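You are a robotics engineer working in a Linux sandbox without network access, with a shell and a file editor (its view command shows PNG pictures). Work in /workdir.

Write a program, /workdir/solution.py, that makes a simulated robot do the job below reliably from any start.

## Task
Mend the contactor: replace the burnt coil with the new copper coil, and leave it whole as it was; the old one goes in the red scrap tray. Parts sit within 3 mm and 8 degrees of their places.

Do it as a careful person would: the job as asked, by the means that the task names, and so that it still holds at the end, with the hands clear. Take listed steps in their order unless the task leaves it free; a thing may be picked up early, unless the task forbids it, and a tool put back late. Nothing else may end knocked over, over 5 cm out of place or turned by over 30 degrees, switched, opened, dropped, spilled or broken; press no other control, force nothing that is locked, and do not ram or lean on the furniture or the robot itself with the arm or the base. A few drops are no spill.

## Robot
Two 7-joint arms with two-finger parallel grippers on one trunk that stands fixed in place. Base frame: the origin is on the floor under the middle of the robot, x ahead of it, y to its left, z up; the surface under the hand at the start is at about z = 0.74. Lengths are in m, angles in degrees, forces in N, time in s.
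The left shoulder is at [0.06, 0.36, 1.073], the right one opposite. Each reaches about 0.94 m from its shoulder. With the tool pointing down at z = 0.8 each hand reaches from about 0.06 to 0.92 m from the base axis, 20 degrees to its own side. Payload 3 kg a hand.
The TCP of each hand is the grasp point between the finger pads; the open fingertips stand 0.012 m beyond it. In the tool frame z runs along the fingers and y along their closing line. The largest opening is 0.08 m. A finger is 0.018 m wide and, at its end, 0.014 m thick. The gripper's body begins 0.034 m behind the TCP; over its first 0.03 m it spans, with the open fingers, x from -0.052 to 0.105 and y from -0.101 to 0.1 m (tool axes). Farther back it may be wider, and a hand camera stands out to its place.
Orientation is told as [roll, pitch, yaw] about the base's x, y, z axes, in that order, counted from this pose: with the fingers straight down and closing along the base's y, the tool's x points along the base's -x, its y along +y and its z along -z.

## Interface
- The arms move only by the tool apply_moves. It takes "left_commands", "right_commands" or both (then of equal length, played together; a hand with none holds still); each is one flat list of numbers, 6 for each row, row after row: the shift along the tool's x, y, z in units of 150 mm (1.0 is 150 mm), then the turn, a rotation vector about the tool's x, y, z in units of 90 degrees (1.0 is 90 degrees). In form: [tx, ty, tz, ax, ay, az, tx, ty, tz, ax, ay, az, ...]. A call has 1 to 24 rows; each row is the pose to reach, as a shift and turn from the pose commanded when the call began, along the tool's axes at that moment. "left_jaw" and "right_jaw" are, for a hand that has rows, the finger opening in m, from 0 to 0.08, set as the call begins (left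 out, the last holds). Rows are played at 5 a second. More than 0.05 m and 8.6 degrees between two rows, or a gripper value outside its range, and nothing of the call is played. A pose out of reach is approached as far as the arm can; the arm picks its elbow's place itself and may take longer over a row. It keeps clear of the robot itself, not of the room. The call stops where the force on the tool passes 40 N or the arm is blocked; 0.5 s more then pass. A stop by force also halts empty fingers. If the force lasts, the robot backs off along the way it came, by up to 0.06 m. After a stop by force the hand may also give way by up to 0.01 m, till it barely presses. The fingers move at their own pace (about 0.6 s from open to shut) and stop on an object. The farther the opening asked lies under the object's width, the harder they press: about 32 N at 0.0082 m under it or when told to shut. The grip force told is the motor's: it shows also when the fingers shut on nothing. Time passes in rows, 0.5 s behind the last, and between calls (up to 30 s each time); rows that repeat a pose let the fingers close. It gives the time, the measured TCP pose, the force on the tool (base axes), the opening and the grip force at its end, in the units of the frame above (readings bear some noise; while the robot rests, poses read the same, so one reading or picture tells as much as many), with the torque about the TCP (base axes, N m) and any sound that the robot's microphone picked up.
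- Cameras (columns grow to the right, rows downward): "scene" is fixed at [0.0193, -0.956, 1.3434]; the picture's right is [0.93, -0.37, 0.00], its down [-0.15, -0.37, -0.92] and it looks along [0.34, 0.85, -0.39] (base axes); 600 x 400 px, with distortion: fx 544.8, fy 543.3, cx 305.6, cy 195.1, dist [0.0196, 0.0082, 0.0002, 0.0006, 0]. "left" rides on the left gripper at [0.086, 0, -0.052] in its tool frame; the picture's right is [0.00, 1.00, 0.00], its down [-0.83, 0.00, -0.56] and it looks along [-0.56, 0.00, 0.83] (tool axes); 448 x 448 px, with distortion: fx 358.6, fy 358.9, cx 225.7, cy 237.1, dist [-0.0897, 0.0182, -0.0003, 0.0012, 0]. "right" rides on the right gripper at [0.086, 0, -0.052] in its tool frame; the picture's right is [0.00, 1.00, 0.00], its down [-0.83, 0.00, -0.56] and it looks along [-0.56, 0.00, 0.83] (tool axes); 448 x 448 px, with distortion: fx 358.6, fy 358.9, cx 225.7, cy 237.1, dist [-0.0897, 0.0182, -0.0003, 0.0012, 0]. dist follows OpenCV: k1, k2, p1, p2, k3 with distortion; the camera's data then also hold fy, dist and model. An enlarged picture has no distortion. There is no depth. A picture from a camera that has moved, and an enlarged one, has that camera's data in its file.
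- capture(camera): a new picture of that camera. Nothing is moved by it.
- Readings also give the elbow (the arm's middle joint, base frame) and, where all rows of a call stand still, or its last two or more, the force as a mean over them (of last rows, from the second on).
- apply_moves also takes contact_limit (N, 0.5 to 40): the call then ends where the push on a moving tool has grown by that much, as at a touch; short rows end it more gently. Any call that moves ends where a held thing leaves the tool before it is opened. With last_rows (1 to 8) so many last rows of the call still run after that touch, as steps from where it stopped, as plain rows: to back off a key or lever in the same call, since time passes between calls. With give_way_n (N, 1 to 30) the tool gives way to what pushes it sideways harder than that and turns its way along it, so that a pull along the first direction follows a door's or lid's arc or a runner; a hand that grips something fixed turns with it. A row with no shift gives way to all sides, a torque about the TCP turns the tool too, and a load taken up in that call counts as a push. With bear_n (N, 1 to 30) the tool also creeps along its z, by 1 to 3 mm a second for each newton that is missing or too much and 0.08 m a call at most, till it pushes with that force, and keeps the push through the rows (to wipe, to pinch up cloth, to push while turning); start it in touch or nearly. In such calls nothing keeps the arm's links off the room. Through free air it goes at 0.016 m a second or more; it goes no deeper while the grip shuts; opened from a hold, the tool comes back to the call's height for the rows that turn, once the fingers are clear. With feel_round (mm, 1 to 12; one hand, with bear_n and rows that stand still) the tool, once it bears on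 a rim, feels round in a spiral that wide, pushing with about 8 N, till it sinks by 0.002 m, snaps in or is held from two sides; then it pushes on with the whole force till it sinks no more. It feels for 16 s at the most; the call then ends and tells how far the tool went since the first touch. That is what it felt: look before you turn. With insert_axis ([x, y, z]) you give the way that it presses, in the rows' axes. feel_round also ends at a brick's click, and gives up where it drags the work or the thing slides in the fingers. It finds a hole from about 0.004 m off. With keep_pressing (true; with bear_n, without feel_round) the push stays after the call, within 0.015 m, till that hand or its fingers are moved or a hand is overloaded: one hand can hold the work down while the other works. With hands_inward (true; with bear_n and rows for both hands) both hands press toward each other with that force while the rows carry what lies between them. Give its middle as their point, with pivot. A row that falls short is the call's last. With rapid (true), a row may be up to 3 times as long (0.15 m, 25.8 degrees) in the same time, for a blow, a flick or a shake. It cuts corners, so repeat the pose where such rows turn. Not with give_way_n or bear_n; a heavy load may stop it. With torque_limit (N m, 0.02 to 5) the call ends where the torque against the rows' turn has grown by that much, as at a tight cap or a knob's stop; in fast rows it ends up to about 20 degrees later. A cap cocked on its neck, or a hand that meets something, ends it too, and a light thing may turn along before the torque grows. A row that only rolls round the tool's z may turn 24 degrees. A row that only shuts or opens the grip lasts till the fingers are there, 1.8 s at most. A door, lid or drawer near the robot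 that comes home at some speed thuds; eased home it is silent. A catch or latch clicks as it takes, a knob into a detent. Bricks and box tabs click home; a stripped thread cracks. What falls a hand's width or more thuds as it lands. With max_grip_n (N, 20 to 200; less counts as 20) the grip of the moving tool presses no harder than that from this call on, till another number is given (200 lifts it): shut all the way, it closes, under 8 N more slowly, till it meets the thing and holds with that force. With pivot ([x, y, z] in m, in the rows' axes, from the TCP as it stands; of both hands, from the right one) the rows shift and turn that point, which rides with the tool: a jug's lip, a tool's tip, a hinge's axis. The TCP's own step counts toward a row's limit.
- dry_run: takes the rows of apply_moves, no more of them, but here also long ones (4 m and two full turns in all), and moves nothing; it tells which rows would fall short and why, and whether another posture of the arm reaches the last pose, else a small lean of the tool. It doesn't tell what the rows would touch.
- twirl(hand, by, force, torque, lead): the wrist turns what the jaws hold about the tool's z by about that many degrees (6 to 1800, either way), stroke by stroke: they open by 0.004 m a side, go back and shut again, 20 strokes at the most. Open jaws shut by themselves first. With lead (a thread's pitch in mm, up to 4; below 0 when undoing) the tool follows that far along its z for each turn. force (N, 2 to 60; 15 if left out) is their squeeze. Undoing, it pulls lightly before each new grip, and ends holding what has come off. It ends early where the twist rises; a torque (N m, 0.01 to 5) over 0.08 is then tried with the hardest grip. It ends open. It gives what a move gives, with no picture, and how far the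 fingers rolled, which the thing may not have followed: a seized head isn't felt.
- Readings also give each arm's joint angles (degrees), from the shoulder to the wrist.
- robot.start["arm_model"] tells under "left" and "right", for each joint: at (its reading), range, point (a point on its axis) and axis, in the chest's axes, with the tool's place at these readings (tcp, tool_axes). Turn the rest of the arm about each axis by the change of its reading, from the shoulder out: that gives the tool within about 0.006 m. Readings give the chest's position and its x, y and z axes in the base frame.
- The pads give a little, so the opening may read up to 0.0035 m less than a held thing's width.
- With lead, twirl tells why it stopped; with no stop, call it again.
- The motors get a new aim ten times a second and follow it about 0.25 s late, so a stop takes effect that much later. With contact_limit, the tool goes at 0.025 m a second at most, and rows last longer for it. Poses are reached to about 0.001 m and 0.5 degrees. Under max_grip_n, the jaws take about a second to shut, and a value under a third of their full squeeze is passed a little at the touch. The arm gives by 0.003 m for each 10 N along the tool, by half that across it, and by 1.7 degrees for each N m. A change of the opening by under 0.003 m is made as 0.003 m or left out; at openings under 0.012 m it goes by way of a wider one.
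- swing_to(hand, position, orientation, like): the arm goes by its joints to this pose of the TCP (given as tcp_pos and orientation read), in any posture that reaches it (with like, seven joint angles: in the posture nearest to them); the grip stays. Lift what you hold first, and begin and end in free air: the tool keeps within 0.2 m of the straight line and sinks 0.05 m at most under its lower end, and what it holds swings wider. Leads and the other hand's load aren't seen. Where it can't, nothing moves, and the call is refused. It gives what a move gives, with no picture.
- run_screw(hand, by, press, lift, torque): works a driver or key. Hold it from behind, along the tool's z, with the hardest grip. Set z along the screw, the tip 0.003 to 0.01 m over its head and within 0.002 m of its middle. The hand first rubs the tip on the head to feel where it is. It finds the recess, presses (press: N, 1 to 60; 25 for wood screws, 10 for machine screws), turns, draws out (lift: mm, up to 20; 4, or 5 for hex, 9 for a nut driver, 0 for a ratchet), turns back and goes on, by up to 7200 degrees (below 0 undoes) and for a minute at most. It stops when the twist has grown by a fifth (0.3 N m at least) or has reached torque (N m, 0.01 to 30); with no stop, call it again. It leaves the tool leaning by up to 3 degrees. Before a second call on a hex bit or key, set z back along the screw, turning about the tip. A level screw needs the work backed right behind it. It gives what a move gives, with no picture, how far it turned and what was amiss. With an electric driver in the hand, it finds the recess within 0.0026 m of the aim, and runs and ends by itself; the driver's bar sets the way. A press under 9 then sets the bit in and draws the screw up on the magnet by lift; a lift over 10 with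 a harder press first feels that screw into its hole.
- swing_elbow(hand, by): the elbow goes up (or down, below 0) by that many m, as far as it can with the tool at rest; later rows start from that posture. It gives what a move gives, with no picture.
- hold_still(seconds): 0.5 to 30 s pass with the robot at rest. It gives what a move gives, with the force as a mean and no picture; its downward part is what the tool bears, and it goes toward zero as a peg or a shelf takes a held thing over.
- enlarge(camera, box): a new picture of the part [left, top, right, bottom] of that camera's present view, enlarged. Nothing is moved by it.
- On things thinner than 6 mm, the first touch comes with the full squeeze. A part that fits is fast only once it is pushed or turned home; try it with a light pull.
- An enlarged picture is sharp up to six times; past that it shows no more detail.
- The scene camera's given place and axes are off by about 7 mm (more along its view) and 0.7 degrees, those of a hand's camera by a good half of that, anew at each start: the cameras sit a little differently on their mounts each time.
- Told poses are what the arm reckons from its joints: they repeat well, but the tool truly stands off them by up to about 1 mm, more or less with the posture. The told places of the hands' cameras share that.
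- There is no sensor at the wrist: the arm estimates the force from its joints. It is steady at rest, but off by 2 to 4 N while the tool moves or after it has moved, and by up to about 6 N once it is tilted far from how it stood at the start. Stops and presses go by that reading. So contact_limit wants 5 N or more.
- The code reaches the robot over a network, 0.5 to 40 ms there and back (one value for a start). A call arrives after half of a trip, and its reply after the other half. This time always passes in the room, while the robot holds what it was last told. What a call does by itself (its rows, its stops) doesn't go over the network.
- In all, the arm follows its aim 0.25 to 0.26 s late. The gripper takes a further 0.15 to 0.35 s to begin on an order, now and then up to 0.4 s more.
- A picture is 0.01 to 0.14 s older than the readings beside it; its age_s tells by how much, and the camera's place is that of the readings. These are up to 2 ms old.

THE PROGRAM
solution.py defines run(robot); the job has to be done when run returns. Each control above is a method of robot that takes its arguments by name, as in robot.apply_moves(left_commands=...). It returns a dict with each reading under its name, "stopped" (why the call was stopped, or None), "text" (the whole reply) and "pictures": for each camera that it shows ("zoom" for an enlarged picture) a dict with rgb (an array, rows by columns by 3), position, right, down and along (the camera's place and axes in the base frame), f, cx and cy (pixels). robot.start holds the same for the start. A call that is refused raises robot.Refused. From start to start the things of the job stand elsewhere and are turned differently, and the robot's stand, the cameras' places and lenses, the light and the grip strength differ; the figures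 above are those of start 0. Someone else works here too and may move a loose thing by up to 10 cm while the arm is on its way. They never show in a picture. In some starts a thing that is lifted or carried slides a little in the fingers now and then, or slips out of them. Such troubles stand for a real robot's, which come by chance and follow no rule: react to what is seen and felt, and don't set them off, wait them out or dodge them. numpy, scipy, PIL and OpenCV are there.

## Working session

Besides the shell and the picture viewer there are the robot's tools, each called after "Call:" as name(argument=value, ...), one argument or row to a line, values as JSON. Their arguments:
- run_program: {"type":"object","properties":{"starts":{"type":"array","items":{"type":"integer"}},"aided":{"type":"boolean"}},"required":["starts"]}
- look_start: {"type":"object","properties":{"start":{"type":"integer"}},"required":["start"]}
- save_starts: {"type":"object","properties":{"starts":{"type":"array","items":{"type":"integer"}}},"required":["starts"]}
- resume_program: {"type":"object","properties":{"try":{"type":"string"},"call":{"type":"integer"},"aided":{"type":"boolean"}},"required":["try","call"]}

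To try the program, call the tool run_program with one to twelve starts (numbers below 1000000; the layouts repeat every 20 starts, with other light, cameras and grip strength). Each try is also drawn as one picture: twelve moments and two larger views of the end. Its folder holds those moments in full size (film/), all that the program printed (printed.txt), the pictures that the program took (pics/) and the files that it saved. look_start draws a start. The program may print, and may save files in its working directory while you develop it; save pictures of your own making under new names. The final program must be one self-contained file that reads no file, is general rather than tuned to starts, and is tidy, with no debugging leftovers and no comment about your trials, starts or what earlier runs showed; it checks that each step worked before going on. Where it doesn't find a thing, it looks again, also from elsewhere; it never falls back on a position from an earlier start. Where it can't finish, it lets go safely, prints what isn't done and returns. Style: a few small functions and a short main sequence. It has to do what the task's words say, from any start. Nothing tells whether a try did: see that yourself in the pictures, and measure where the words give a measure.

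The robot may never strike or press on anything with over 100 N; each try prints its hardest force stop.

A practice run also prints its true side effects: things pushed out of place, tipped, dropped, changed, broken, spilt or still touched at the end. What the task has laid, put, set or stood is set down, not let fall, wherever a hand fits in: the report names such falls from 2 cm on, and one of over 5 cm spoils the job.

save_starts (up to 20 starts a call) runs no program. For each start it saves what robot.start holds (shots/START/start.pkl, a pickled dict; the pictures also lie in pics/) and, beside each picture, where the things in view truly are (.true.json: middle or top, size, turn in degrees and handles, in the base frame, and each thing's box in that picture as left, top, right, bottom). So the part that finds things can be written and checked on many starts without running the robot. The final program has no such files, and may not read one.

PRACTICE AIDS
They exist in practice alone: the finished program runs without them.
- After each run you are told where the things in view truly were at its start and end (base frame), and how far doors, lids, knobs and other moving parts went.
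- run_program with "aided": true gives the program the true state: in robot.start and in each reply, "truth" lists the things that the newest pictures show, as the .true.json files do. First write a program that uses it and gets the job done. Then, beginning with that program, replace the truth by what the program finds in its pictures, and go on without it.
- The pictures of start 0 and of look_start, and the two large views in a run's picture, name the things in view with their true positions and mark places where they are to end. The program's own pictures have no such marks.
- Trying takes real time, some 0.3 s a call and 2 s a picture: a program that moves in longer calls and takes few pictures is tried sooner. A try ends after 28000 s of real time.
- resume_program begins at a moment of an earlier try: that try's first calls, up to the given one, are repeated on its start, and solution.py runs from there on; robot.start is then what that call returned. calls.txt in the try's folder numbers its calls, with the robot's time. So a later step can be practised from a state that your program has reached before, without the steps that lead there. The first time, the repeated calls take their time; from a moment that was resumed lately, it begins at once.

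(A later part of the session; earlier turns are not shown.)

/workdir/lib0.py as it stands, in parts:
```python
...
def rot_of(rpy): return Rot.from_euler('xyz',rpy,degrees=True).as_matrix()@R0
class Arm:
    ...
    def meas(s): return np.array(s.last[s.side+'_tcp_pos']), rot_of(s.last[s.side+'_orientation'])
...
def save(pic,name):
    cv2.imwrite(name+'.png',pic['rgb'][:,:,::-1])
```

```bash
cd /workdir; cat > pk2.py <<'E'
import sys,pickle,glob
from PIL import Image, ImageDraw
cols=int(sys.argv[1]); size=int(sys.argv[2]); fs=sys.argv[3:]
ims=[]
for f in fs:
    r=pickle.load(open(f,'rb'))[0]
    im=Image.fromarray(r['pictures']['zoom']['rgb']).rotate(180).resize((size,size),Image.LANCZOS)
    ImageDraw.Draw(im).text((3,3),f[5:],fill=(255,255,0)); ims.append(im)
W=Image.new('RGB',(size*cols,size*((len(ims)+cols-1)//cols)))
for k,i in enumerate(ims): W.paste(i,((k%cols)*size,(k//cols)*size))
W.save('pics/m.png')
E
python3 pk2.py 6 300 $(for s in 0 3 5 6 8 9 15 16; do ls runs/005_start$s/0[0-2]*.pkl; done)
```

```text
(no output)
```

View /workdir/pics/m.png

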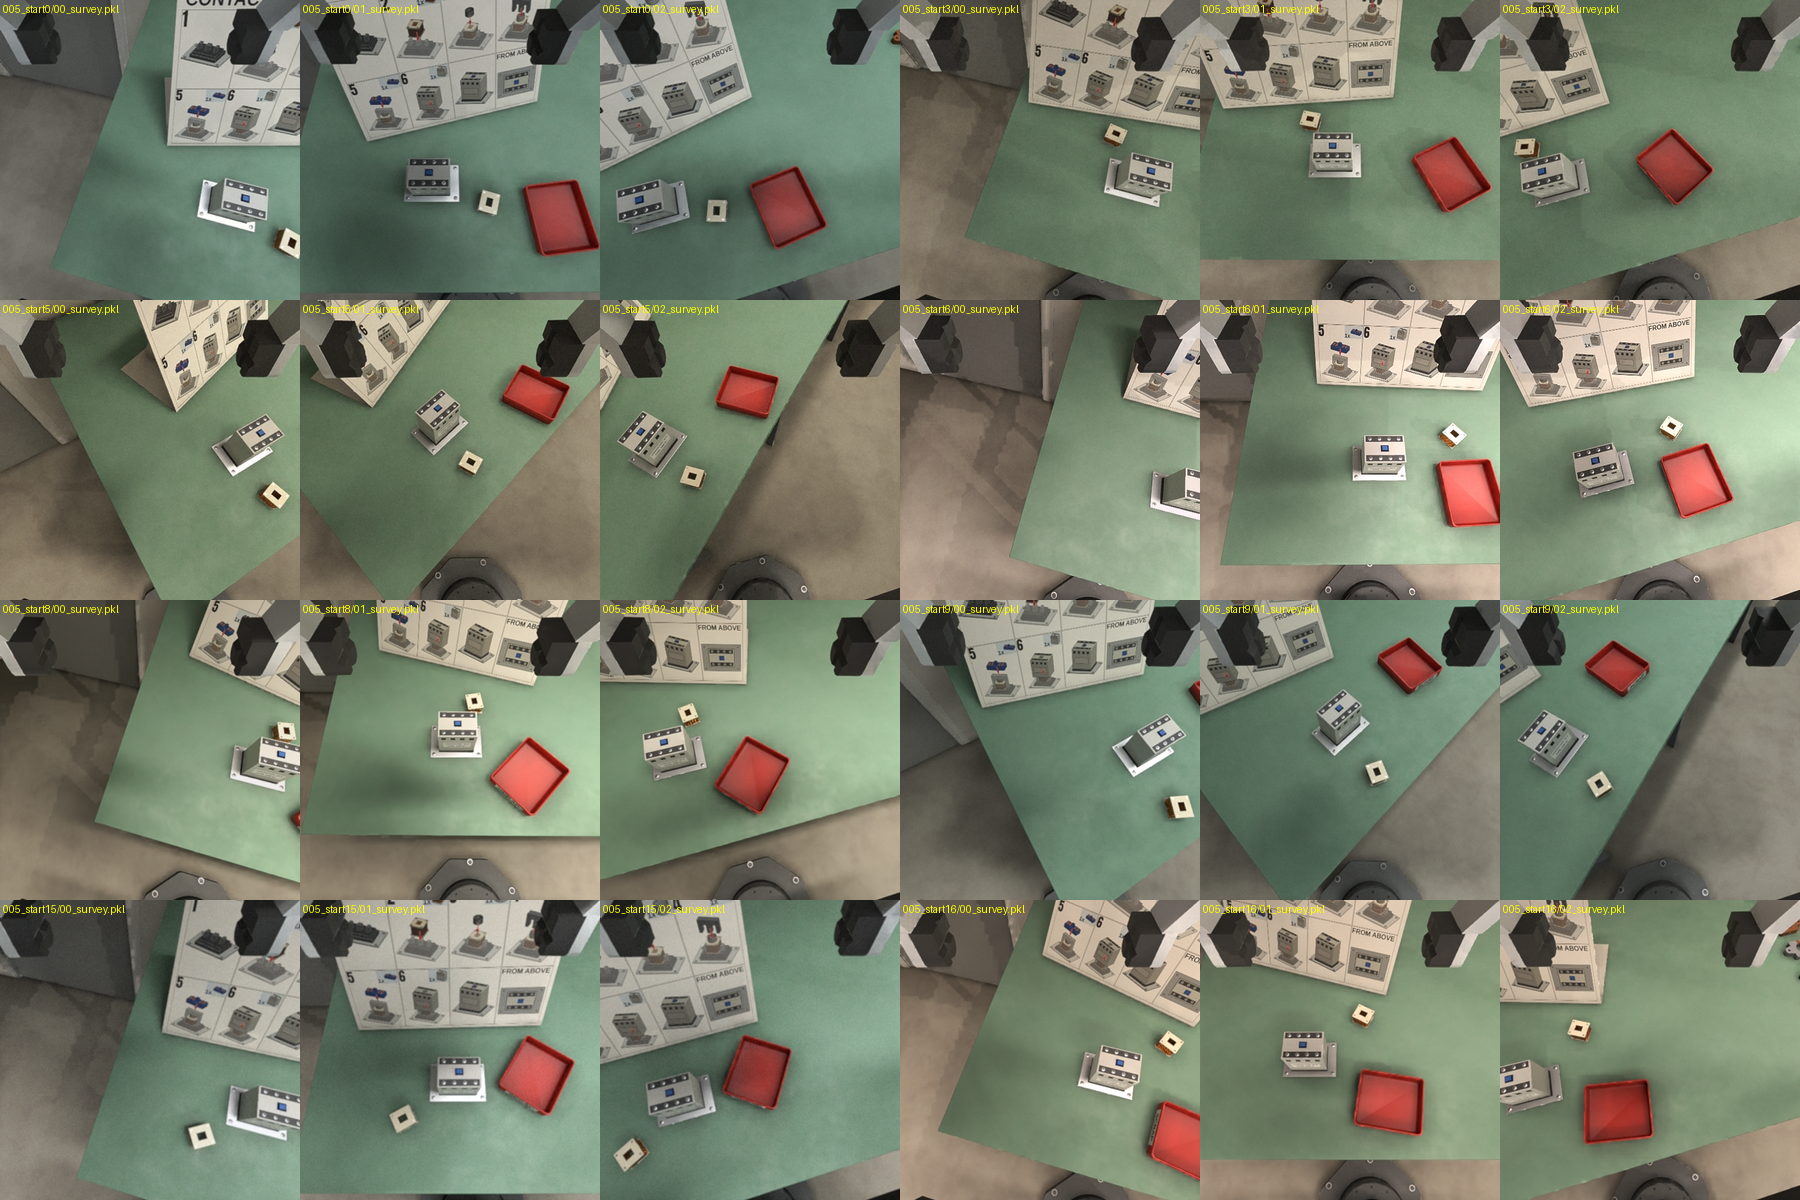

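```bash
cd /workdir; cat lib0.py > solution.py; cat >> solution.py <<'E'
LOG=open('log.txt','w')
def log(*a): print(*a,file=LOG,flush=True)
import builtins
N=[0]; TR={}
def upd(r,tag=''):
    for t in r.get('truth',[]):
        if 'centre' not in t: continue
        o=TR.get(t['name'])
        if o and t['name']!=HELD[0] and (np.abs(np.array(o['centre'])-t['centre']).max()>0.0015 or abs(o['yaw']-t['yaw'])>2):
            log('   MOVED',tag,t['name'],o['centre'],o['yaw'],'->',t['centre'],t['yaw'],t['tilt'],t['size'])
        TR[t['name']]=t
HELD=[None]
class A2(Arm):
    def go(s,*a,**k):
        r=Arm.go(s,*a,**k); upd(r,f't={r["time"]} p={r["left_tcp_pos"]}')
        ex=[l for l in r['text'].split('\n') if not l.startswith(('left','right','time','chest'))]
        if ex: log('   TXT',r['time'],[e[:110] for e in ex])
        if HELD[0] and HELD[0] in [t['name'] for t in r['truth']]:
            p,R=s.meas(); t=TR[HELD[0]]; rel=R.T@(np.array(t['centre'])-p)
            if s.rel is None or np.abs(rel-s.rel).max()>0.0018 or abs(t['tilt']-s.tilt)>1.5:
                log('   INHAND' if s.rel is None else '   SLID',HELD[0],r['time'],p,np.round(rel*1000,1),t['tilt'],t['centre'],r['left_finger_gap']); s.rel=rel; s.tilt=t['tilt']
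        else: s.rel=None
        return r
def shot(robot,L,name,P=None,half=224):
    p,R=L.meas(); u=v=224
    if P is not None:
        d=np.array(P)-(p+R@[0.086,0,-0.052]); z=d@(R@[-.562,0,.827])
        u=225+358.6*(d@R[:,1])/z; v=237+358.6*(d@(R@[-.827,0,-.562]))/z
    u=int(np.clip(u,half,448-half)); v=int(np.clip(v,half,448-half))
    r=robot.enlarge(camera='left',box=[u-half,v-half,u+half,v+half]); upd(r,'shot')
    pickle.dump((r,L.last),open(f'{N[0]:02d}_{name}.pkl','wb')); N[0]+=1
def Y(y): return rot_of([0,0,y])
PARTS={'hood':('contactor hood',0.063,0.012,0.054,0.08),'carrier':('blue contact carrier',0.014,0.067,0.03,0.028),'core':('moving core',0.0355,0.039,0.016,0.034),'spring':('return spring',0.014,0.047,0.026,0.014),'burnt':('burnt coil',0.022,0.019,0.04,0.028),'coil':('copper coil',0.022,0.019,0.04,0.028)}
def pick(robot,L,k,ynear):
    name,g,seat,w,h=PARTS[k]
    for att in range(4):
        t=TR[name]; yaw=t['yaw'] if k!='spring' else ynear
        yaw=(yaw-ynear+90)%180-90+ynear
        c=np.array(t['centre']); z=t['foot_top_z'][0]+g
        L.go([*L.p[:2],0.93]); L.go([*c[:2],0.93],Y(yaw)); L.go([*c[:2],max(z+0.07,0.85)],jaw=min(0.08,w+0.025),hold=1); shot(robot,L,'look_'+k,c,130)
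        if np.abs(np.array(TR[name]['centre'])-c).max()>0.002: continue
        if t['tilt']>5: log('TIPPED',t); raise SystemExit
        L.go([*c[:2],z+0.03])
        L.go([*c[:2],z],contact_limit=8)
        if np.abs(np.array(TR[name]['centre'])-c).max()>0.002: continue
        L.go(L.p,jaw=0.0,hold=5,max_grip_n=40 if k in('hood','core','coil','burnt') else 25); HELD[0]=name
        L.go(L.p+[0,0,0.03],step=0.01); L.go([*c[:2],0.74+g+0.11]); shot(robot,L,'held_'+k)
        if L.last['left_finger_gap']>w-0.004: return
        log('LOST',k,TR[name]); HELD[0]=None; L.go(L.p,jaw=0.08,hold=2); shot(robot,L,'lost_'+k)
    raise SystemExit
def put(robot,L,k,xy,yaw,zf):
    name,g,seat,w,h=PARTS[k]
    for att in range(3):
        L.go([*xy,L.p[2]],Y(yaw))
        if L.last['left_finger_gap']>w-0.004:
            L.go([*xy,zf+g+(0.09 if k=='hood' else 0.03)],hold=1); shot(robot,L,'hover_'+k)
        if L.last['left_finger_gap']>w-0.004: break
        log('LOST',k,TR[name]); HELD[0]=None; L.go([*L.p[:2],0.95],jaw=0.08,hold=2); shot(robot,L,'lost_'+k); pick(robot,L,k,yaw)
    p,R=L.meas(); off=np.array(TR[name]['centre'])-p
    if np.abs(off[:2]).max()>0.0015: xy=np.array(xy)-off[:2]; L.go([*xy,L.p[2]],hold=1)
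    zt=zf+h/2-off[2]
    L.go([*xy,zt-0.002],contact_limit=6,step=0.005); log('  down',k,round(L.last['left_tcp_pos'][2]-zt,4),L.last['left_ft_force'],TR[name]['centre'],TR[name]['tilt'])
    HELD[0]=None
    L.go(L.p,jaw=min(0.08,w+0.02),hold=4); L.go([*xy,max(L.p[2]+0.07,0.85)],hold=1); shot(robot,L,'placed_'+k,TR[name]['centre'],130); log('  put',k,np.round(xy,4),TR[name]['centre'],TR[name]['yaw'])
def run(robot):
    global print
    print=log
    L=A2(robot,'left'); L.rel=None; Rr=Arm(robot,'right')
    upd(robot.start)
    Rr.go(Rr.p+[0,0,1.13-Rr.p[2]]); Rr.go([0.35,-0.45,1.13])
    L.go(L.p+[0,0,1.13-L.p[2]])
    for p,o in (([0.42,0.3,1.15],[0,12,15]),([0.42,0.1,1.15],[0,12,0]),([0.42,-0.05,1.15],[0,12,-15])):
        L.go(p,rot_of(o),hold=1); shot(robot,L,'survey')
    h=TR['contactor hood']; C=np.array(h['centre'][:2]); y0=h['yaw']
    u=-np.array([np.cos(np.radians(y0)),np.sin(np.radians(y0))]); v=np.array([u[1],-u[0]])
    L.go([*C,1.0])
    for dy in (180,90,0):
        L.go([*C,0.93],Y(y0+dy),hold=1); shot(robot,L,'cal',[*C,0.79],120)
    park={'hood':(0.33,-0.08),'carrier':(0.18,-0.13),'core':(0.18,-0.055),'spring':(0.18,0.01)}
    try:
        for k,(a,b) in park.items():
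            pick(robot,L,k,y0); put(robot,L,k,C+a*u+b*v,y0+90,0.74)
        pick(robot,L,'burnt',y0); T=np.array(TR['red scrap tray']['centre'][:2]); d=T-[0.06,0.36]
        if np.linalg.norm(d)>0.77: T=T-d/np.linalg.norm(d)*0.025
        put(robot,L,'burnt',T,-45,0.744)
        pick(robot,L,'coil',-20); put(robot,L,'coil',C,y0,0.759)
        for k in ('spring','core','carrier','hood'):
            pick(robot,L,k,y0+90); put(robot,L,k,C,y0,0.74+PARTS[k][2])
        L.go([*C,1.0])
    except SystemExit: log('GAVE UP')
E
```

```text
(no output)
```

Call:
run_program(
  starts=[20,22,24,25,26,29],
  aided=true,
)

```text
start 20: the program crashed; ended at 30 s after 24 calls; force stops 0; side effects: contactor hood is still touched; picture: runs/006_start20/film.png
truly, at the start (base frame, m): copper coil middle [0.396, 0.014, 0.754], turned 74.0 degrees; blue contact carrier middle [0.44, 0.13, 0.821], turned -90.0 degrees; contactor hood middle [0.44, 0.13, 0.792], turned -90.0 degrees; red scrap tray top [0.371, -0.122, 0.744], turned -83.0 degrees; leaflet middle [0.682, 0.102, 0.873], turned -75.0 degrees; red scrap tray middle [0.371, -0.122, 0.755], turned -83.0 degrees
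truly, at the end (base frame, m): copper coil middle [0.396, 0.014, 0.754], turned 74.0 degrees; blue contact carrier middle [0.44, 0.13, 0.821], turned -90.0 degrees; contactor hood middle [0.441, 0.13, 0.823], turned -90.0 degrees; burnt coil middle [0.44, 0.13, 0.773], turned -90.0 degrees; red scrap tray top [0.371, -0.122, 0.744], turned -83.0 degrees; leaflet middle [0.682, 0.102, 0.873], turned -75.0 degrees; red scrap tray middle [0.371, -0.122, 0.755], turned -83.0 degrees
Traceback (most recent call last):
  File "solution.py", line 113, in run
    pick(robot,L,k,y0); put(robot,L,k,C+a*u+b*v,y0+90,0.74)
    ~~~~^^^^^^^^^^^^^^
  File "solution.py", line 78, in pick
    L.go(L.p+[0,0,0.03],step=0.01); L.go([*c[:2],0.74+g+0.11]); shot(robot,L,'held_'+k)
    ~~~~^^^^^^^^^^^^^^^^^^^^^^^^^^
  File "solution.py", line 48, in go
    if ex: log('   TXT',r['time'],[e[:110] for e in ex])
           ~~~^^^^^^^^^^^^^^^^^^^^^^^^^^^^^^^^^^^^^^^^^^
  File "solution.py", line 33, in log
    def log(*a): print(*a,file=LOG,flush=True)
                 ~~~~~^^^^^^^^^^^^^^^^^^^^^^^^
TypeError: log() got an unexpected keyword argument 'file'

start 22: the program crashed; ended at 33 s after 24 calls; force stops 0; side effects: contactor hood is still touched; picture: runs/006_start22/film.png
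truly, at the start (base frame, m): copper coil middle [0.521, 0.175, 0.754], turned -84.0 degrees; blue contact carrier middle [0.49, 0.08, 0.821], turned -90.0 degrees; contactor hood middle [0.49, 0.08, 0.792], turned -90.0 degrees; red scrap tray top [0.551, -0.21, 0.744], turned -78.0 degrees; leaflet middle [0.792, -0.001, 0.873], turned -76.0 degrees; red scrap tray middle [0.551, -0.21, 0.755], turned -78.0 degrees
truly, at the end (base frame, m): copper coil middle [0.521, 0.175, 0.754], turned -84.0 degrees; blue contact carrier middle [0.49, 0.08, 0.821], turned -90.0 degrees; contactor hood middle [0.49, 0.08, 0.822], turned -90.0 degrees; burnt coil middle [0.49, 0.08, 0.773], turned -90.0 degrees; red scrap tray top [0.551, -0.21, 0.744], turned -78.0 degrees; leaflet middle [0.792, -0.001, 0.873], turned -76.0 degrees; red scrap tray middle [0.551, -0.21, 0.755], turned -78.0 degrees
Traceback (most recent call last):
  File "solution.py", line 113, in run
    pick(robot,L,k,y0); put(robot,L,k,C+a*u+b*v,y0+90,0.74)
    ~~~~^^^^^^^^^^^^^^
  File "solution.py", line 78, in pick
    L.go(L.p+[0,0,0.03],step=0.01); L.go([*c[:2],0.74+g+0.11]); shot(robot,L,'held_'+k)
    ~~~~^^^^^^^^^^^^^^^^^^^^^^^^^^
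  File "solution.py", line 48, in go
    if ex: log('   TXT',r['time'],[e[:110] for e in ex])
           ~~~^^^^^^^^^^^^^^^^^^^^^^^^^^^^^^^^^^^^^^^^^^
  File "solution.py", line 33, in log
    def log(*a): print(*a,file=LOG,flush=True)
                 ~~~~~^^^^^^^^^^^^^^^^^^^^^^^^
TypeError: log() got an unexpected keyword argument 'file'

start 24: the program crashed; ended at 31 s after 24 calls; force stops 0; side effects: contactor hood is still touched; picture: runs/006_start24/film.png
truly, at the start (base frame, m): copper coil middle [0.392, 0.095, 0.754], turned -67.0 degrees; blue contact carrier middle [0.49, 0.13, 0.821], turned -90.0 degrees; contactor hood middle [0.49, 0.13, 0.792], turned -90.0 degrees; red scrap tray top [0.486, -0.134, 0.744], turned -106.0 degrees; red scrap tray middle [0.486, -0.134, 0.755], turned -106.0 degrees; leaflet middle [0.758, 0.049, 0.873], turned -88.0 degrees
truly, at the end (base frame, m): copper coil middle [0.392, 0.095, 0.754], turned -67.0 degrees; blue contact carrier middle [0.49, 0.13, 0.821], turned -90.0 degrees; contactor hood middle [0.49, 0.13, 0.822], turned -90.0 degrees; burnt coil middle [0.49, 0.13, 0.773], turned -90.0 degrees; red scrap tray top [0.486, -0.134, 0.744], turned -106.0 degrees; leaflet middle [0.758, 0.049, 0.873], turned -88.0 degrees; red scrap tray middle [0.486, -0.134, 0.755], turned -106.0 degrees
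Traceback (most recent call last):
  File "solution.py", line 113, in run
    pick(robot,L,k,y0); put(robot,L,k,C+a*u+b*v,y0+90,0.74)
    ~~~~^^^^^^^^^^^^^^
  File "solution.py", line 78, in pick
    L.go(L.p+[0,0,0.03],step=0.01); L.go([*c[:2],0.74+g+0.11]); shot(robot,L,'held_'+k)
    ~~~~^^^^^^^^^^^^^^^^^^^^^^^^^^
  File "solution.py", line 48, in go
    if ex: log('   TXT',r['time'],[e[:110] for e in ex])
           ~~~^^^^^^^^^^^^^^^^^^^^^^^^^^^^^^^^^^^^^^^^^^
  File "solution.py", line 33, in log
    def log(*a): print(*a,file=LOG,flush=True)
                 ~~~~~^^^^^^^^^^^^^^^^^^^^^^^^
TypeError: log() got an unexpected keyword argument 'file'

start 25: the program crashed; ended at 33 s after 24 calls; force stops 0; side effects: contactor hood is still touched; picture: runs/006_start25/film.png
truly, at the start (base frame, m): copper coil middle [0.481, 0.052, 0.754], turned -30.0 degrees; contactor hood middle [0.573, 0.12, 0.792], turned -45.0 degrees; red scrap tray top [0.656, -0.113, 0.744], turned -32.0 degrees; red scrap tray middle [0.656, -0.113, 0.755], turned -32.0 degrees; leaflet middle [0.856, 0.273, 0.873], turned -27.0 degrees
truly, at the end (base frame, m): copper coil middle [0.481, 0.052, 0.754], turned -30.0 degrees; blue contact carrier middle [0.573, 0.12, 0.821], turned -45.0 degrees; contactor hood middle [0.573, 0.12, 0.822], turned -45.0 degrees; burnt coil middle [0.573, 0.12, 0.773], turned -45.0 degrees; red scrap tray top [0.656, -0.113, 0.744], turned -32.0 degrees; red scrap tray middle [0.656, -0.113, 0.755], turned -32.0 degrees; leaflet middle [0.856, 0.273, 0.873], turned -27.0 degrees
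Traceback (most recent call last):
  File "solution.py", line 113, in run
    pick(robot,L,k,y0); put(robot,L,k,C+a*u+b*v,y0+90,0.74)
    ~~~~^^^^^^^^^^^^^^
  File "solution.py", line 78, in pick
    L.go(L.p+[0,0,0.03],step=0.01); L.go([*c[:2],0.74+g+0.11]); shot(robot,L,'held_'+k)
    ~~~~^^^^^^^^^^^^^^^^^^^^^^^^^^
  File "solution.py", line 48, in go
    if ex: log('   TXT',r['time'],[e[:110] for e in ex])
           ~~~^^^^^^^^^^^^^^^^^^^^^^^^^^^^^^^^^^^^^^^^^^
  File "solution.py", line 33, in log
    def log(*a): print(*a,file=LOG,flush=True)
                 ~~~~~^^^^^^^^^^^^^^^^^^^^^^^^
TypeError: log() got an unexpected keyword argument 'file'

start 26: the program crashed; ended at 30 s after 24 calls; force stops 0; side effects: contactor hood is still touched; picture: runs/006_start26/film.png
truly, at the start (base frame, m): copper coil middle [0.548, -0.139, 0.754], turned -49.0 degrees; blue contact carrier middle [0.49, 0.03, 0.821], turned -90.0 degrees; contactor hood middle [0.49, 0.03, 0.792], turned -90.0 degrees; red scrap tray top [0.422, -0.151, 0.744], turned -87.0 degrees; red scrap tray middle [0.422, -0.151, 0.755], turned -87.0 degrees; leaflet middle [0.785, -0.039, 0.873], turned -93.0 degrees
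truly, at the end (base frame, m): copper coil middle [0.548, -0.139, 0.754], turned -49.0 degrees; blue contact carrier middle [0.49, 0.03, 0.821], turned -90.0 degrees; contactor hood middle [0.49, 0.03, 0.822], turned -90.0 degrees; burnt coil middle [0.49, 0.03, 0.773], turned -90.0 degrees; red scrap tray top [0.422, -0.151, 0.744], turned -87.0 degrees; red scrap tray middle [0.422, -0.151, 0.755], turned -87.0 degrees; leaflet middle [0.785, -0.039, 0.873], turned -93.0 degrees
Traceback (most recent call last):
  File "solution.py", line 113, in run
    pick(robot,L,k,y0); put(robot,L,k,C+a*u+b*v,y0+90,0.74)
    ~~~~^^^^^^^^^^^^^^
  File "solution.py", line 78, in pick
    L.go(L.p+[0,0,0.03],step=0.01); L.go([*c[:2],0.74+g+0.11]); shot(robot,L,'held_'+k)
    ~~~~^^^^^^^^^^^^^^^^^^^^^^^^^^
  File "solution.py", line 48, in go
    if ex: log('   TXT',r['time'],[e[:110] for e in ex])
           ~~~^^^^^^^^^^^^^^^^^^^^^^^^^^^^^^^^^^^^^^^^^^
  File "solution.py", line 33, in log
    def log(*a): print(*a,file=LOG,flush=True)
                 ~~~~~^^^^^^^^^^^^^^^^^^^^^^^^
TypeError: log() got an unexpected keyword argument 'file'

start 29: the program crashed; ended at 33 s after 24 calls; force stops 0; side effects: contactor hood is still touched; picture: runs/006_start29/film.png
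truly, at the start (base frame, m): copper coil middle [0.462, 0.043, 0.754], turned -71.0 degrees; blue contact carrier middle [0.573, 0.12, 0.821], turned -45.0 degrees; contactor hood middle [0.573, 0.12, 0.792], turned -45.0 degrees; red scrap tray top [0.747, -0.053, 0.744], turned -54.0 degrees; red scrap tray middle [0.747, -0.053, 0.755], turned -54.0 degrees; leaflet middle [0.763, 0.372, 0.873], turned -61.0 degrees
truly, at the end (base frame, m): copper coil middle [0.462, 0.043, 0.754], turned -71.0 degrees; blue contact carrier middle [0.573, 0.12, 0.821], turned -45.0 degrees; contactor hood middle [0.573, 0.12, 0.822], turned -45.0 degrees; burnt coil middle [0.573, 0.12, 0.773], turned -45.0 degrees; red scrap tray top [0.747, -0.053, 0.744], turned -54.0 degrees; red scrap tray middle [0.747, -0.053, 0.755], turned -54.0 degrees; leaflet middle [0.763, 0.372, 0.873], turned -61.0 degrees
Traceback (most recent call last):
  File "solution.py", line 113, in run
    pick(robot,L,k,y0); put(robot,L,k,C+a*u+b*v,y0+90,0.74)
    ~~~~^^^^^^^^^^^^^^
  File "solution.py", line 78, in pick
    L.go(L.p+[0,0,0.03],step=0.01); L.go([*c[:2],0.74+g+0.11]); shot(robot,L,'held_'+k)
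    ~~~~^^^^^^^^^^^^^^^^^^^^^^^^^^
  File "solution.py", line 48, in go
    if ex: log('   TXT',r['time'],[e[:110] for e in ex])
           ~~~^^^^^^^^^^^^^^^^^^^^^^^^^^^^^^^^^^^^^^^^^^
  File "solution.py", line 33, in log
    def log(*a): print(*a,file=LOG,flush=True)
                 ~~~~~^^^^^^^^^^^^^^^^^^^^^^^^
TypeError: log() got an unexpected keyword argument 'file'
```

```bash
cd /workdir; for d in runs/006_*; do echo == $d; grep -v -e INHAND -e 'changed by as much' $d/log.txt | cut -c1-190; done
```

```text
== runs/006_start20
== runs/006_start22
== runs/006_start24
== runs/006_start25
== runs/006_start26
== runs/006_start29
```

```bash
cd /workdir; sed -i "s/def log(\*a): print(/def log(*a): builtins.print(/" solution.py; grep -n "def log" solution.py; cp solution.py aided1.py
```

```text
33:def log(*a): builtins.print(*a,file=LOG,flush=True)
```

Call:
run_program(
  starts=[20,22,24,25,26,29],
  aided=true,
)

```text
start 20: the program ran to its end; ended at 145 s after 116 calls; force stops 2, the hardest at 40 N; side effects: contactor hood on the floor; picture: runs/007_start20/film.png
truly, at the start (base frame, m): copper coil middle [0.396, 0.014, 0.754], turned 74.0 degrees; blue contact carrier middle [0.44, 0.13, 0.821], turned -90.0 degrees; contactor hood middle [0.44, 0.13, 0.792], turned -90.0 degrees; red scrap tray top [0.371, -0.122, 0.744], turned -83.0 degrees; leaflet middle [0.682, 0.102, 0.873], turned -75.0 degrees; red scrap tray middle [0.371, -0.122, 0.755], turned -83.0 degrees
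truly, at the end (base frame, m): copper coil middle [0.396, 0.014, 0.754], turned 74.0 degrees; return spring middle [0.386, 0.311, 0.747], turned 0.0 degrees; moving core middle [0.386, 0.312, 0.757], turned -1.0 degrees; blue contact carrier middle [0.313, 0.304, 0.754], turned -2.0 degrees; contactor hood middle [0.37, 0.908, 0.027], turned 7.0 degrees; burnt coil middle [0.44, 0.13, 0.773], turned -90.0 degrees; red scrap tray top [0.371, -0.122, 0.744], turned -83.0 degrees; leaflet middle [0.682, 0.102, 0.873], turned -75.0 degrees; red scrap tray middle [0.371, -0.122, 0.755], turned -83.0 degrees

start 22: the program ran to its end; ended at 40 s after 32 calls; force stops 0; side effects: none; picture: runs/007_start22/film.png
truly, at the start (base frame, m): copper coil middle [0.521, 0.175, 0.754], turned -84.0 degrees; blue contact carrier middle [0.49, 0.08, 0.821], turned -90.0 degrees; contactor hood middle [0.49, 0.08, 0.792], turned -90.0 degrees; red scrap tray top [0.551, -0.21, 0.744], turned -78.0 degrees; leaflet middle [0.792, -0.001, 0.873], turned -76.0 degrees; red scrap tray middle [0.551, -0.21, 0.755], turned -78.0 degrees
truly, at the end (base frame, m): copper coil middle [0.521, 0.175, 0.754], turned -84.0 degrees; blue contact carrier middle [0.49, 0.081, 0.821], turned -90.0 degrees; contactor hood middle [0.485, 0.083, 0.798], turned -90.0 degrees; red scrap tray top [0.551, -0.21, 0.744], turned -78.0 degrees; leaflet middle [0.792, -0.001, 0.873], turned -76.0 degrees; red scrap tray middle [0.551, -0.21, 0.755], turned -78.0 degrees

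start 24: the program ran to its end; ended at 194 s after 152 calls; force stops 0; side effects: contactor hood on the floor; picture: runs/007_start24/film.png
truly, at the start (base frame, m): copper coil middle [0.392, 0.095, 0.754], turned -67.0 degrees; blue contact carrier middle [0.49, 0.13, 0.821], turned -90.0 degrees; contactor hood middle [0.49, 0.13, 0.792], turned -90.0 degrees; red scrap tray top [0.486, -0.134, 0.744], turned -106.0 degrees; red scrap tray middle [0.486, -0.134, 0.755], turned -106.0 degrees; leaflet middle [0.758, 0.049, 0.873], turned -88.0 degrees
truly, at the end (base frame, m): copper coil middle [0.49, 0.131, 0.773], turned -90.0 degrees; return spring middle [0.492, 0.13, 0.794], turned -90.0 degrees; moving core middle [0.462, 0.286, 0.748], turned -10.0 degrees; blue contact carrier middle [0.361, 0.31, 0.754], turned 0.0 degrees; contactor hood middle [0.409, 0.981, 0.027], turned 0.0 degrees; burnt coil middle [0.488, -0.134, 0.758], turned -45.0 degrees; red scrap tray top [0.486, -0.134, 0.744], turned -106.0 degrees; leaflet middle [0.758, 0.049, 0.873], turned -88.0 degrees; red scrap tray middle [0.486, -0.134, 0.755], turned -106.0 degrees

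start 25: the program ran to its end; ended at 93 s after 81 calls; force stops 0; side effects: contactor hood on the floor; picture: runs/007_start25/film.png
truly, at the start (base frame, m): copper coil middle [0.481, 0.052, 0.754], turned -30.0 degrees; contactor hood middle [0.573, 0.12, 0.792], turned -45.0 degrees; red scrap tray top [0.656, -0.113, 0.744], turned -32.0 degrees; red scrap tray middle [0.656, -0.113, 0.755], turned -32.0 degrees; leaflet middle [0.856, 0.273, 0.873], turned -27.0 degrees
truly, at the end (base frame, m): copper coil middle [0.481, 0.052, 0.754], turned -30.0 degrees; return spring middle [0.573, 0.12, 0.794], turned -45.0 degrees; moving core middle [0.573, 0.12, 0.796], turned -45.0 degrees; blue contact carrier middle [0.573, 0.12, 0.821], turned -45.0 degrees; contactor hood middle [0.095, 0.536, 0.027], turned 41.0 degrees; burnt coil middle [0.573, 0.12, 0.773], turned -45.0 degrees; red scrap tray top [0.656, -0.113, 0.744], turned -32.0 degrees; red scrap tray middle [0.656, -0.113, 0.755], turned -32.0 degrees; leaflet middle [0.856, 0.273, 0.873], turned -27.0 degrees

start 26: the program ran to its end; ended at 177 s after 149 calls; force stops 1, the hardest at 50 N; side effects: contactor hood on the floor; picture: runs/007_start26/film.png
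truly, at the start (base frame, m): copper coil middle [0.548, -0.139, 0.754], turned -49.0 degrees; blue contact carrier middle [0.49, 0.03, 0.821], turned -90.0 degrees; contactor hood middle [0.49, 0.03, 0.792], turned -90.0 degrees; red scrap tray top [0.422, -0.151, 0.744], turned -87.0 degrees; red scrap tray middle [0.422, -0.151, 0.755], turned -87.0 degrees; leaflet middle [0.785, -0.039, 0.873], turned -93.0 degrees
truly, at the end (base frame, m): copper coil middle [0.548, -0.139, 0.754], turned -49.0 degrees; return spring middle [0.5, 0.21, 0.747], turned 0.0 degrees; moving core middle [0.435, 0.211, 0.757], turned 0.0 degrees; blue contact carrier middle [0.36, 0.21, 0.754], turned 0.0 degrees; contactor hood middle [0.404, 0.922, 0.027], turned 2.0 degrees; burnt coil middle [0.483, -0.129, 0.762], turned -158.0 degrees; red scrap tray top [0.443, -0.141, 0.744], turned -87.0 degrees; red scrap tray middle [0.443, -0.141, 0.755], turned -87.0 degrees; leaflet middle [0.785, -0.039, 0.873], turned -93.0 degrees

start 29: the program ran to its end; ended at 100 s after 81 calls; force stops 0; side effects: contactor hood on the floor; picture: runs/007_start29/film.png
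truly, at the start (base frame, m): copper coil middle [0.462, 0.043, 0.754], turned -71.0 degrees; blue contact carrier middle [0.573, 0.12, 0.821], turned -45.0 degrees; contactor hood middle [0.573, 0.12, 0.792], turned -45.0 degrees; red scrap tray top [0.747, -0.053, 0.744], turned -54.0 degrees; red scrap tray middle [0.747, -0.053, 0.755], turned -54.0 degrees; leaflet middle [0.763, 0.372, 0.873], turned -61.0 degrees
truly, at the end (base frame, m): copper coil middle [0.462, 0.043, 0.754], turned -71.0 degrees; return spring middle [0.573, 0.12, 0.794], turned -45.0 degrees; moving core middle [0.573, 0.12, 0.796], turned -45.0 degrees; blue contact carrier middle [0.573, 0.12, 0.821], turned -45.0 degrees; contactor hood middle [0.176, 0.861, 0.04], turned 49.0 degrees; burnt coil middle [0.573, 0.12, 0.773], turned -45.0 degrees; red scrap tray top [0.747, -0.053, 0.744], turned -54.0 degrees; red scrap tray middle [0.747, -0.053, 0.755], turned -54.0 degrees; leaflet middle [0.763, 0.372, 0.873], turned -61.0 degrees
```

```bash
cd /workdir; for d in runs/007_*; do echo == $d; grep -v -e INHAND -e 'changed by as much' -e '^  down' -e '^  put' $d/log.txt | cut -c1-190 | head -24; done
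```

```text
== runs/007_start20
   TXT 30.0 ['heard: pop']
   MOVED t=41.5 p=[0.3605, 0.4605, 0.8025] contactor hood [0.361, 0.461, 0.78] 0.0 -> [0.361, 0.466, 0.777] 0.0 8 [0.076, 0.054, 0.08]
   MOVED t=42.6 p=[0.3594, 0.4596, 0.873] contactor hood [0.361, 0.466, 0.777] 0.0 -> [0.365, 0.869, 0.034] -1.0 91 [0.076, 0.054, 0.08]
   TXT 42.6 ['heard: thud']
   MOVED shot contactor hood [0.365, 0.869, 0.034] -1.0 -> [0.365, 0.88, 0.039] -1.0 108 [0.076, 0.054, 0.08]
   MOVED t=43.6 p=[0.3597, 0.4596, 0.9303] contactor hood [0.365, 0.88, 0.039] -1.0 -> [0.37, 0.908, 0.027] 7.0 90 [0.076, 0.054, 0.08]
   SLID blue contact carrier 60.2 [0.3127 0.3051 0.7847] [-0.3 -1.1  0.7] 0 [0.313, 0.304, 0.784] 0.0296
   MOVED t=76.3 p=[0.4415, 0.129, 0.8085] return spring [0.44, 0.13, 0.794] -90.0 -> [0.442, 0.13, 0.794] -90.0 1 [0.026, 0.026, 0.014]
   MOVED t=77.7 p=[0.4416, 0.1291, 0.8388] return spring [0.442, 0.13, 0.794] -90.0 -> [0.442, 0.13, 0.825] -90.0 1 [0.026, 0.026, 0.014]
   MOVED t=78.6 p=[0.442, 0.1289, 0.8803] return spring [0.442, 0.13, 0.825] -90.0 -> [0.442, 0.13, 0.866] -90.0 1 [0.026, 0.026, 0.014]
   MOVED t=81.6 p=[0.3874, 0.3096, 0.8798] return spring [0.442, 0.13, 0.866] -90.0 -> [0.386, 0.309, 0.865] 0.0 1 [0.026, 0.026, 0.014]
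   MOVED t=82.7 p=[0.3857, 0.3093, 0.7996] return spring [0.386, 0.309, 0.865] 0.0 -> [0.385, 0.309, 0.785] 0.0 1 [0.026, 0.026, 0.014]
   MOVED t=83.7 p=[0.3882, 0.3113, 0.7995] return spring [0.385, 0.309, 0.785] 0.0 -> [0.387, 0.311, 0.785] 0.0 1 [0.026, 0.026, 0.014]
   MOVED t=85.8 p=[0.3885, 0.3116, 0.7619] return spring [0.387, 0.311, 0.785] 0.0 -> [0.387, 0.311, 0.747] 0.0 1 [0.026, 0.026, 0.014]
   SLID moving core 85.8 [0.3885 0.3116 0.7619] [ 1.5 -1.6  4.9] 0 [0.387, 0.31, 0.757] 0.0252
STOP stopped in row 2 (left hand): the force on the tool passed its limit at 40 N (the readings are from after the stop); the commanded pose is now the measured one
   TXT 96.1 ['stops so far: 1, the hardest at 40 N', 'stopped in row 2 (left hand): the force on the tool passed its limit at 40 N (the readings are from after the ']
   TXT 101.2 ['stops so far: 1, the hardest at 40 N']
   TXT 102.6 ['stops so far: 1, the hardest at 40 N']
   TXT 103.5 ['stops so far: 1, the hardest at 40 N']
   SLID return spring 103.5 [0.3869 0.3103 0.8636] [  0.5   0.5 116.6] 0 [0.387, 0.311, 0.747] 0.0
LOST spring {'name': 'return spring', 'centre': [0.387, 0.311, 0.747], 'size': [0.026, 0.026, 0.014], 'yaw': 0.0, 'tilt': 0, 'foot_top_z': [0.74, 0.754]}
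   TXT 105.3 ['stops so far: 1, the hardest at 40 N']
   TXT 106.2 ['stops so far: 1, the hardest at 40 N']
== runs/007_start22
   TXT 34.5 ['heard: pop']
STOP stopped in row 2 (left hand): the held thing left the tool; the commanded pose is now the measured one
   TXT 35.6 ['stopped in row 2 (left hand): the held thing left the tool; the commanded pose is now the measured one']
   SLID contactor hood 35.6 [0.4904 0.0805 0.9126] [  2.7  -5.4 114.6] 8 [0.485, 0.083, 0.798] 0.0437
LOST hood {'name': 'contactor hood', 'centre': [0.485, 0.083, 0.798], 'size': [0.076, 0.054, 0.08], 'yaw': -90.0, 'tilt': 8, 'foot_top_z': [0.753, 0.843]}
TIPPED {'name': 'contactor hood', 'centre': [0.485, 0.083, 0.798], 'size': [0.076, 0.054, 0.08], 'yaw': -90.0, 'tilt': 8, 'foot_top_z': [0.753, 0.843]}
GAVE UP
== runs/007_start24
   TXT 31.1 ['heard: pop']
   MOVED t=42.5 p=[0.4102, 0.4599, 0.8032] contactor hood [0.41, 0.46, 0.78] 0.0 -> [0.41, 0.466, 0.777] 0.0 8 [0.076, 0.054, 0.08]
   MOVED t=43.6 p=[0.4095, 0.4589, 0.8727] contactor hood [0.41, 0.466, 0.777] 0.0 -> [0.409, 0.869, 0.036] 0.0 90 [0.076, 0.054, 0.08]
   TXT 43.6 ['heard: thud']
   MOVED shot contactor hood [0.409, 0.869, 0.036] 0.0 -> [0.409, 0.889, 0.046] 0.0 119 [0.076, 0.054, 0.08]
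   MOVED t=44.6 p=[0.41, 0.4595, 0.9297] contactor hood [0.409, 0.889, 0.046] 0.0 -> [0.409, 0.981, 0.027] 0.0 90 [0.076, 0.054, 0.08]
   MOVED t=172.7 p=[0.49, 0.1295, 0.8012] return spring [0.49, 0.13, 0.794] -90.0 -> [0.492, 0.13, 0.794] -90.0 0 [0.026, 0.026, 0.014]
STOP stopped in row 9 (left hand): the held thing left the tool; the commanded pose is now the measured one
   TXT 188.3 ['stopped in row 9 (left hand): the held thing left the tool; the commanded pose is now the measured one']
   SLID moving core 188.3 [0.4721 0.1886 0.8858] [ 89.9  38.2 138. ] 90 [0.462, 0.286, 0.748] 0.0
LOST core {'name': 'moving core', 'centre': [0.462, 0.286, 0.748], 'size': [0.056, 0.016, 0.034], 'yaw': -10.0, 'tilt': 90, 'foot_top_z': [0.74, 0.756]}
TIPPED {'name': 'moving core', 'centre': [0.462, 0.286, 0.748], 'size': [0.056, 0.016, 0.034], 'yaw': -10.0, 'tilt': 90, 'foot_top_z': [0.74, 0.756]}
GAVE UP
== runs/007_start25
   TXT 31.8 ['heard: pop']
   MOVED t=40.2 p=[0.3041, 0.2858, 0.8895] contactor hood [0.304, 0.286, 0.867] 40.0 -> [0.076, 0.557, 0.037] 40.0 100 [0.076, 0.054, 0.08]
   TXT 40.2 ['heard: thud, thud, thud']
   MOVED t=41.3 p=[0.305, 0.2858, 0.9589] contactor hood [0.076, 0.557, 0.037] 40.0 -> [0.095, 0.536, 0.027] 41.0 90 [0.076, 0.054, 0.08]
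   SLID blue contact carrier 53.9 [0.5784 0.0834 0.9495] [ 30.2  20.5 128.6] 0 [0.573, 0.12, 0.821] 0.0
LOST carrier {'name': 'blue contact carrier', 'centre': [0.573, 0.12, 0.821], 'size': [0.064, 0.03, 0.028], 'yaw': -45.0, 'tilt': 0, 'foot_top_z': [0.807, 0.835]}
   SLID blue contact carrier 66.6 [0.5773 0.0841 0.9484] [ 29.1  20.9 127.5] 0 [0.573, 0.12, 0.821] 0.0
LOST carrier {'name': 'blue contact carrier', 'centre': [0.573, 0.12, 0.821], 'size': [0.064, 0.03, 0.028], 'yaw': -45.0, 'tilt': 0, 'foot_top_z': [0.807, 0.835]}
   SLID blue contact carrier 79.0 [0.5779 0.0836 0.9483] [ 29.7  20.1 127.5] 0 [0.573, 0.12, 0.821] 0.0
LOST carrier {'name': 'blue contact carrier', 'centre': [0.573, 0.12, 0.821], 'size': [0.064, 0.03, 0.028], 'yaw': -45.0, 'tilt': 0, 'foot_top_z': [0.807, 0.835]}
   SLID blue contact carrier 91.5 [0.5776 0.0838 0.9488] [ 28.9  20.6 128.1] 0 [0.573, 0.12, 0.821] 0.0
LOST carrier {'name': 'blue contact carrier', 'centre': [0.573, 0.12, 0.821], 'size': [0.064, 0.03, 0.028], 'yaw': -45.0, 'tilt': 0, 'foot_top_z': [0.807, 0.835]}
GAVE UP
== runs/007_start26
   TXT 29.6 ['heard: pop']
   MOVED t=41.0 p=[0.4095, 0.3602, 0.8027] contactor hood [0.409, 0.36, 0.78] 0.0 -> [0.409, 0.365, 0.777] 0.0 8 [0.076, 0.054, 0.08]
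   MOVED t=42.2 p=[0.4109, 0.3598, 0.8727] contactor hood [0.409, 0.365, 0.777] 0.0 -> [0.407, 0.779, 0.034] 0.0 90 [0.076, 0.054, 0.08]
   TXT 42.2 ['heard: thud']
   MOVED shot contactor hood [0.407, 0.779, 0.034] 0.0 -> [0.406, 0.802, 0.048] 1.0 134 [0.076, 0.054, 0.08]
   MOVED t=43.2 p=[0.4105, 0.3603, 0.9297] contactor hood [0.406, 0.802, 0.048] 1.0 -> [0.404, 0.922, 0.027] 2.0 90 [0.076, 0.054, 0.08]
   MOVED t=128.0 p=[0.4377, -0.1067, 0.7921] burnt coil [0.437, -0.106, 0.784] -56.0 -> [0.451, -0.14, 0.762] -27.0 90 [0.036, 0.04, 0.028]
   MOVED t=131.7 p=[0.4637, -0.1041, 0.7913] burnt coil [0.451, -0.14, 0.762] -27.0 -> [0.451, -0.141, 0.762] -120.0 90 [0.036, 0.04, 0.028]
STOP stopped in row 2 (left hand): the force on the tool passed its limit at 50 N (the readings are from after the stop); the commanded pose is now the measured one
   MOVED t=132.6 p=[0.464, -0.1052, 0.7903] burnt coil [0.451, -0.141, 0.762] -121.0 -> [0.451, -0.142, 0.762] 4.0 90 [0.036, 0.04, 0.028]
   TXT 132.6 ['stops so far: 1, the hardest at 50 N', 'stopped in row 2 (left hand): the force on the tool passed its limit at 50 N (the readings are from after the ']
   MOVED t=133.6 p=[0.4736, -0.1078, 0.7903] burnt coil [0.451, -0.142, 0.762] 4.0 -> [0.46, -0.144, 0.762] -141.0 90 [0.036, 0.04, 0.028]
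   MOVED t=133.6 p=[0.4736, -0.1078, 0.7903] red scrap tray [0.422, -0.152, 0.755] -87.0 -> [0.424, -0.153, 0.755] -87.0 0 [0.11, 0.13, 0.03]
   TXT 133.6 ['stops so far: 1, the hardest at 50 N']
   MOVED t=135.9 p=[0.4738, -0.1083, 0.7916] burnt coil [0.46, -0.144, 0.762] -141.0 -> [0.483, -0.129, 0.762] -98.0 90 [0.036, 0.04, 0.028]
   MOVED t=135.9 p=[0.4738, -0.1083, 0.7916] red scrap tray [0.424, -0.153, 0.755] -87.0 -> [0.443, -0.141, 0.755] -87.0 0 [0.11, 0.13, 0.03]
   TXT 135.9 ['stops so far: 1, the hardest at 50 N']
   MOVED t=137.2 p=[0.4737, -0.1072, 0.8168] burnt coil [0.483, -0.129, 0.762] -98.0 -> [0.483, -0.129, 0.762] -158.0 90 [0.036, 0.04, 0.028]
   TXT 137.2 ['stops so far: 1, the hardest at 50 N']
   TXT 138.2 ['stops so far: 1, the hardest at 50 N']
   SLID copper coil 138.2 [ 0.4723 -0.1078  0.897 ] [-66.7  48.2 142.8] 0 [0.548, -0.139, 0.754] 0.0
LOST coil {'name': 'copper coil', 'centre': [0.548, -0.139, 0.754], 'size': [0.036, 0.04, 0.028], 'yaw': -49.0, 'tilt': 0, 'foot_top_z': [0.74, 0.768]}
   TXT 140.1 ['stops so far: 1, the hardest at 50 N']
   TXT 141.1 ['stops so far: 1, the hardest at 50 N']
== runs/007_start29
   TXT 34.8 ['heard: pop']
   MOVED t=43.7 p=[0.3043, 0.2852, 0.8847] contactor hood [0.304, 0.285, 0.862] 40.0 -> [0.173, 0.869, 0.048] 45.0 176 [0.076, 0.054, 0.08]
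   TXT 43.7 ['heard: thud, thud']
   MOVED t=44.8 p=[0.305, 0.2854, 0.9549] contactor hood [0.173, 0.869, 0.048] 45.0 -> [0.176, 0.861, 0.04] 49.0 180 [0.076, 0.054, 0.08]
   SLID blue contact carrier 58.9 [0.5781 0.0839 0.9437] [ 29.7  20.5 122.8] 0 [0.573, 0.12, 0.821] 0.0
LOST carrier {'name': 'blue contact carrier', 'centre': [0.573, 0.12, 0.821], 'size': [0.064, 0.03, 0.028], 'yaw': -45.0, 'tilt': 0, 'foot_top_z': [0.807, 0.835]}
   SLID blue contact carrier 71.8 [0.5785 0.0838 0.9434] [ 29.8  19.9 122.6] 0 [0.573, 0.12, 0.821] 0.0
LOST carrier {'name': 'blue contact carrier', 'centre': [0.573, 0.12, 0.821], 'size': [0.064, 0.03, 0.028], 'yaw': -45.0, 'tilt': 0, 'foot_top_z': [0.807, 0.835]}
   SLID blue contact carrier 84.8 [0.5781 0.0833 0.9434] [ 30.1  20.5 122.6] 0 [0.573, 0.12, 0.821] 0.0
LOST carrier {'name': 'blue contact carrier', 'centre': [0.573, 0.12, 0.821], 'size': [0.064, 0.03, 0.028], 'yaw': -45.0, 'tilt': 0, 'foot_top_z': [0.807, 0.835]}
   SLID blue contact carrier 98.3 [0.5781 0.0837 0.9434] [ 29.6  20.5 122.6] 0 [0.573, 0.12, 0.821] 0.0
LOST carrier {'name': 'blue contact carrier', 'centre': [0.573, 0.12, 0.821], 'size': [0.064, 0.03, 0.028], 'yaw': -45.0, 'tilt': 0, 'foot_top_z': [0.807, 0.835]}
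GAVE UP
```

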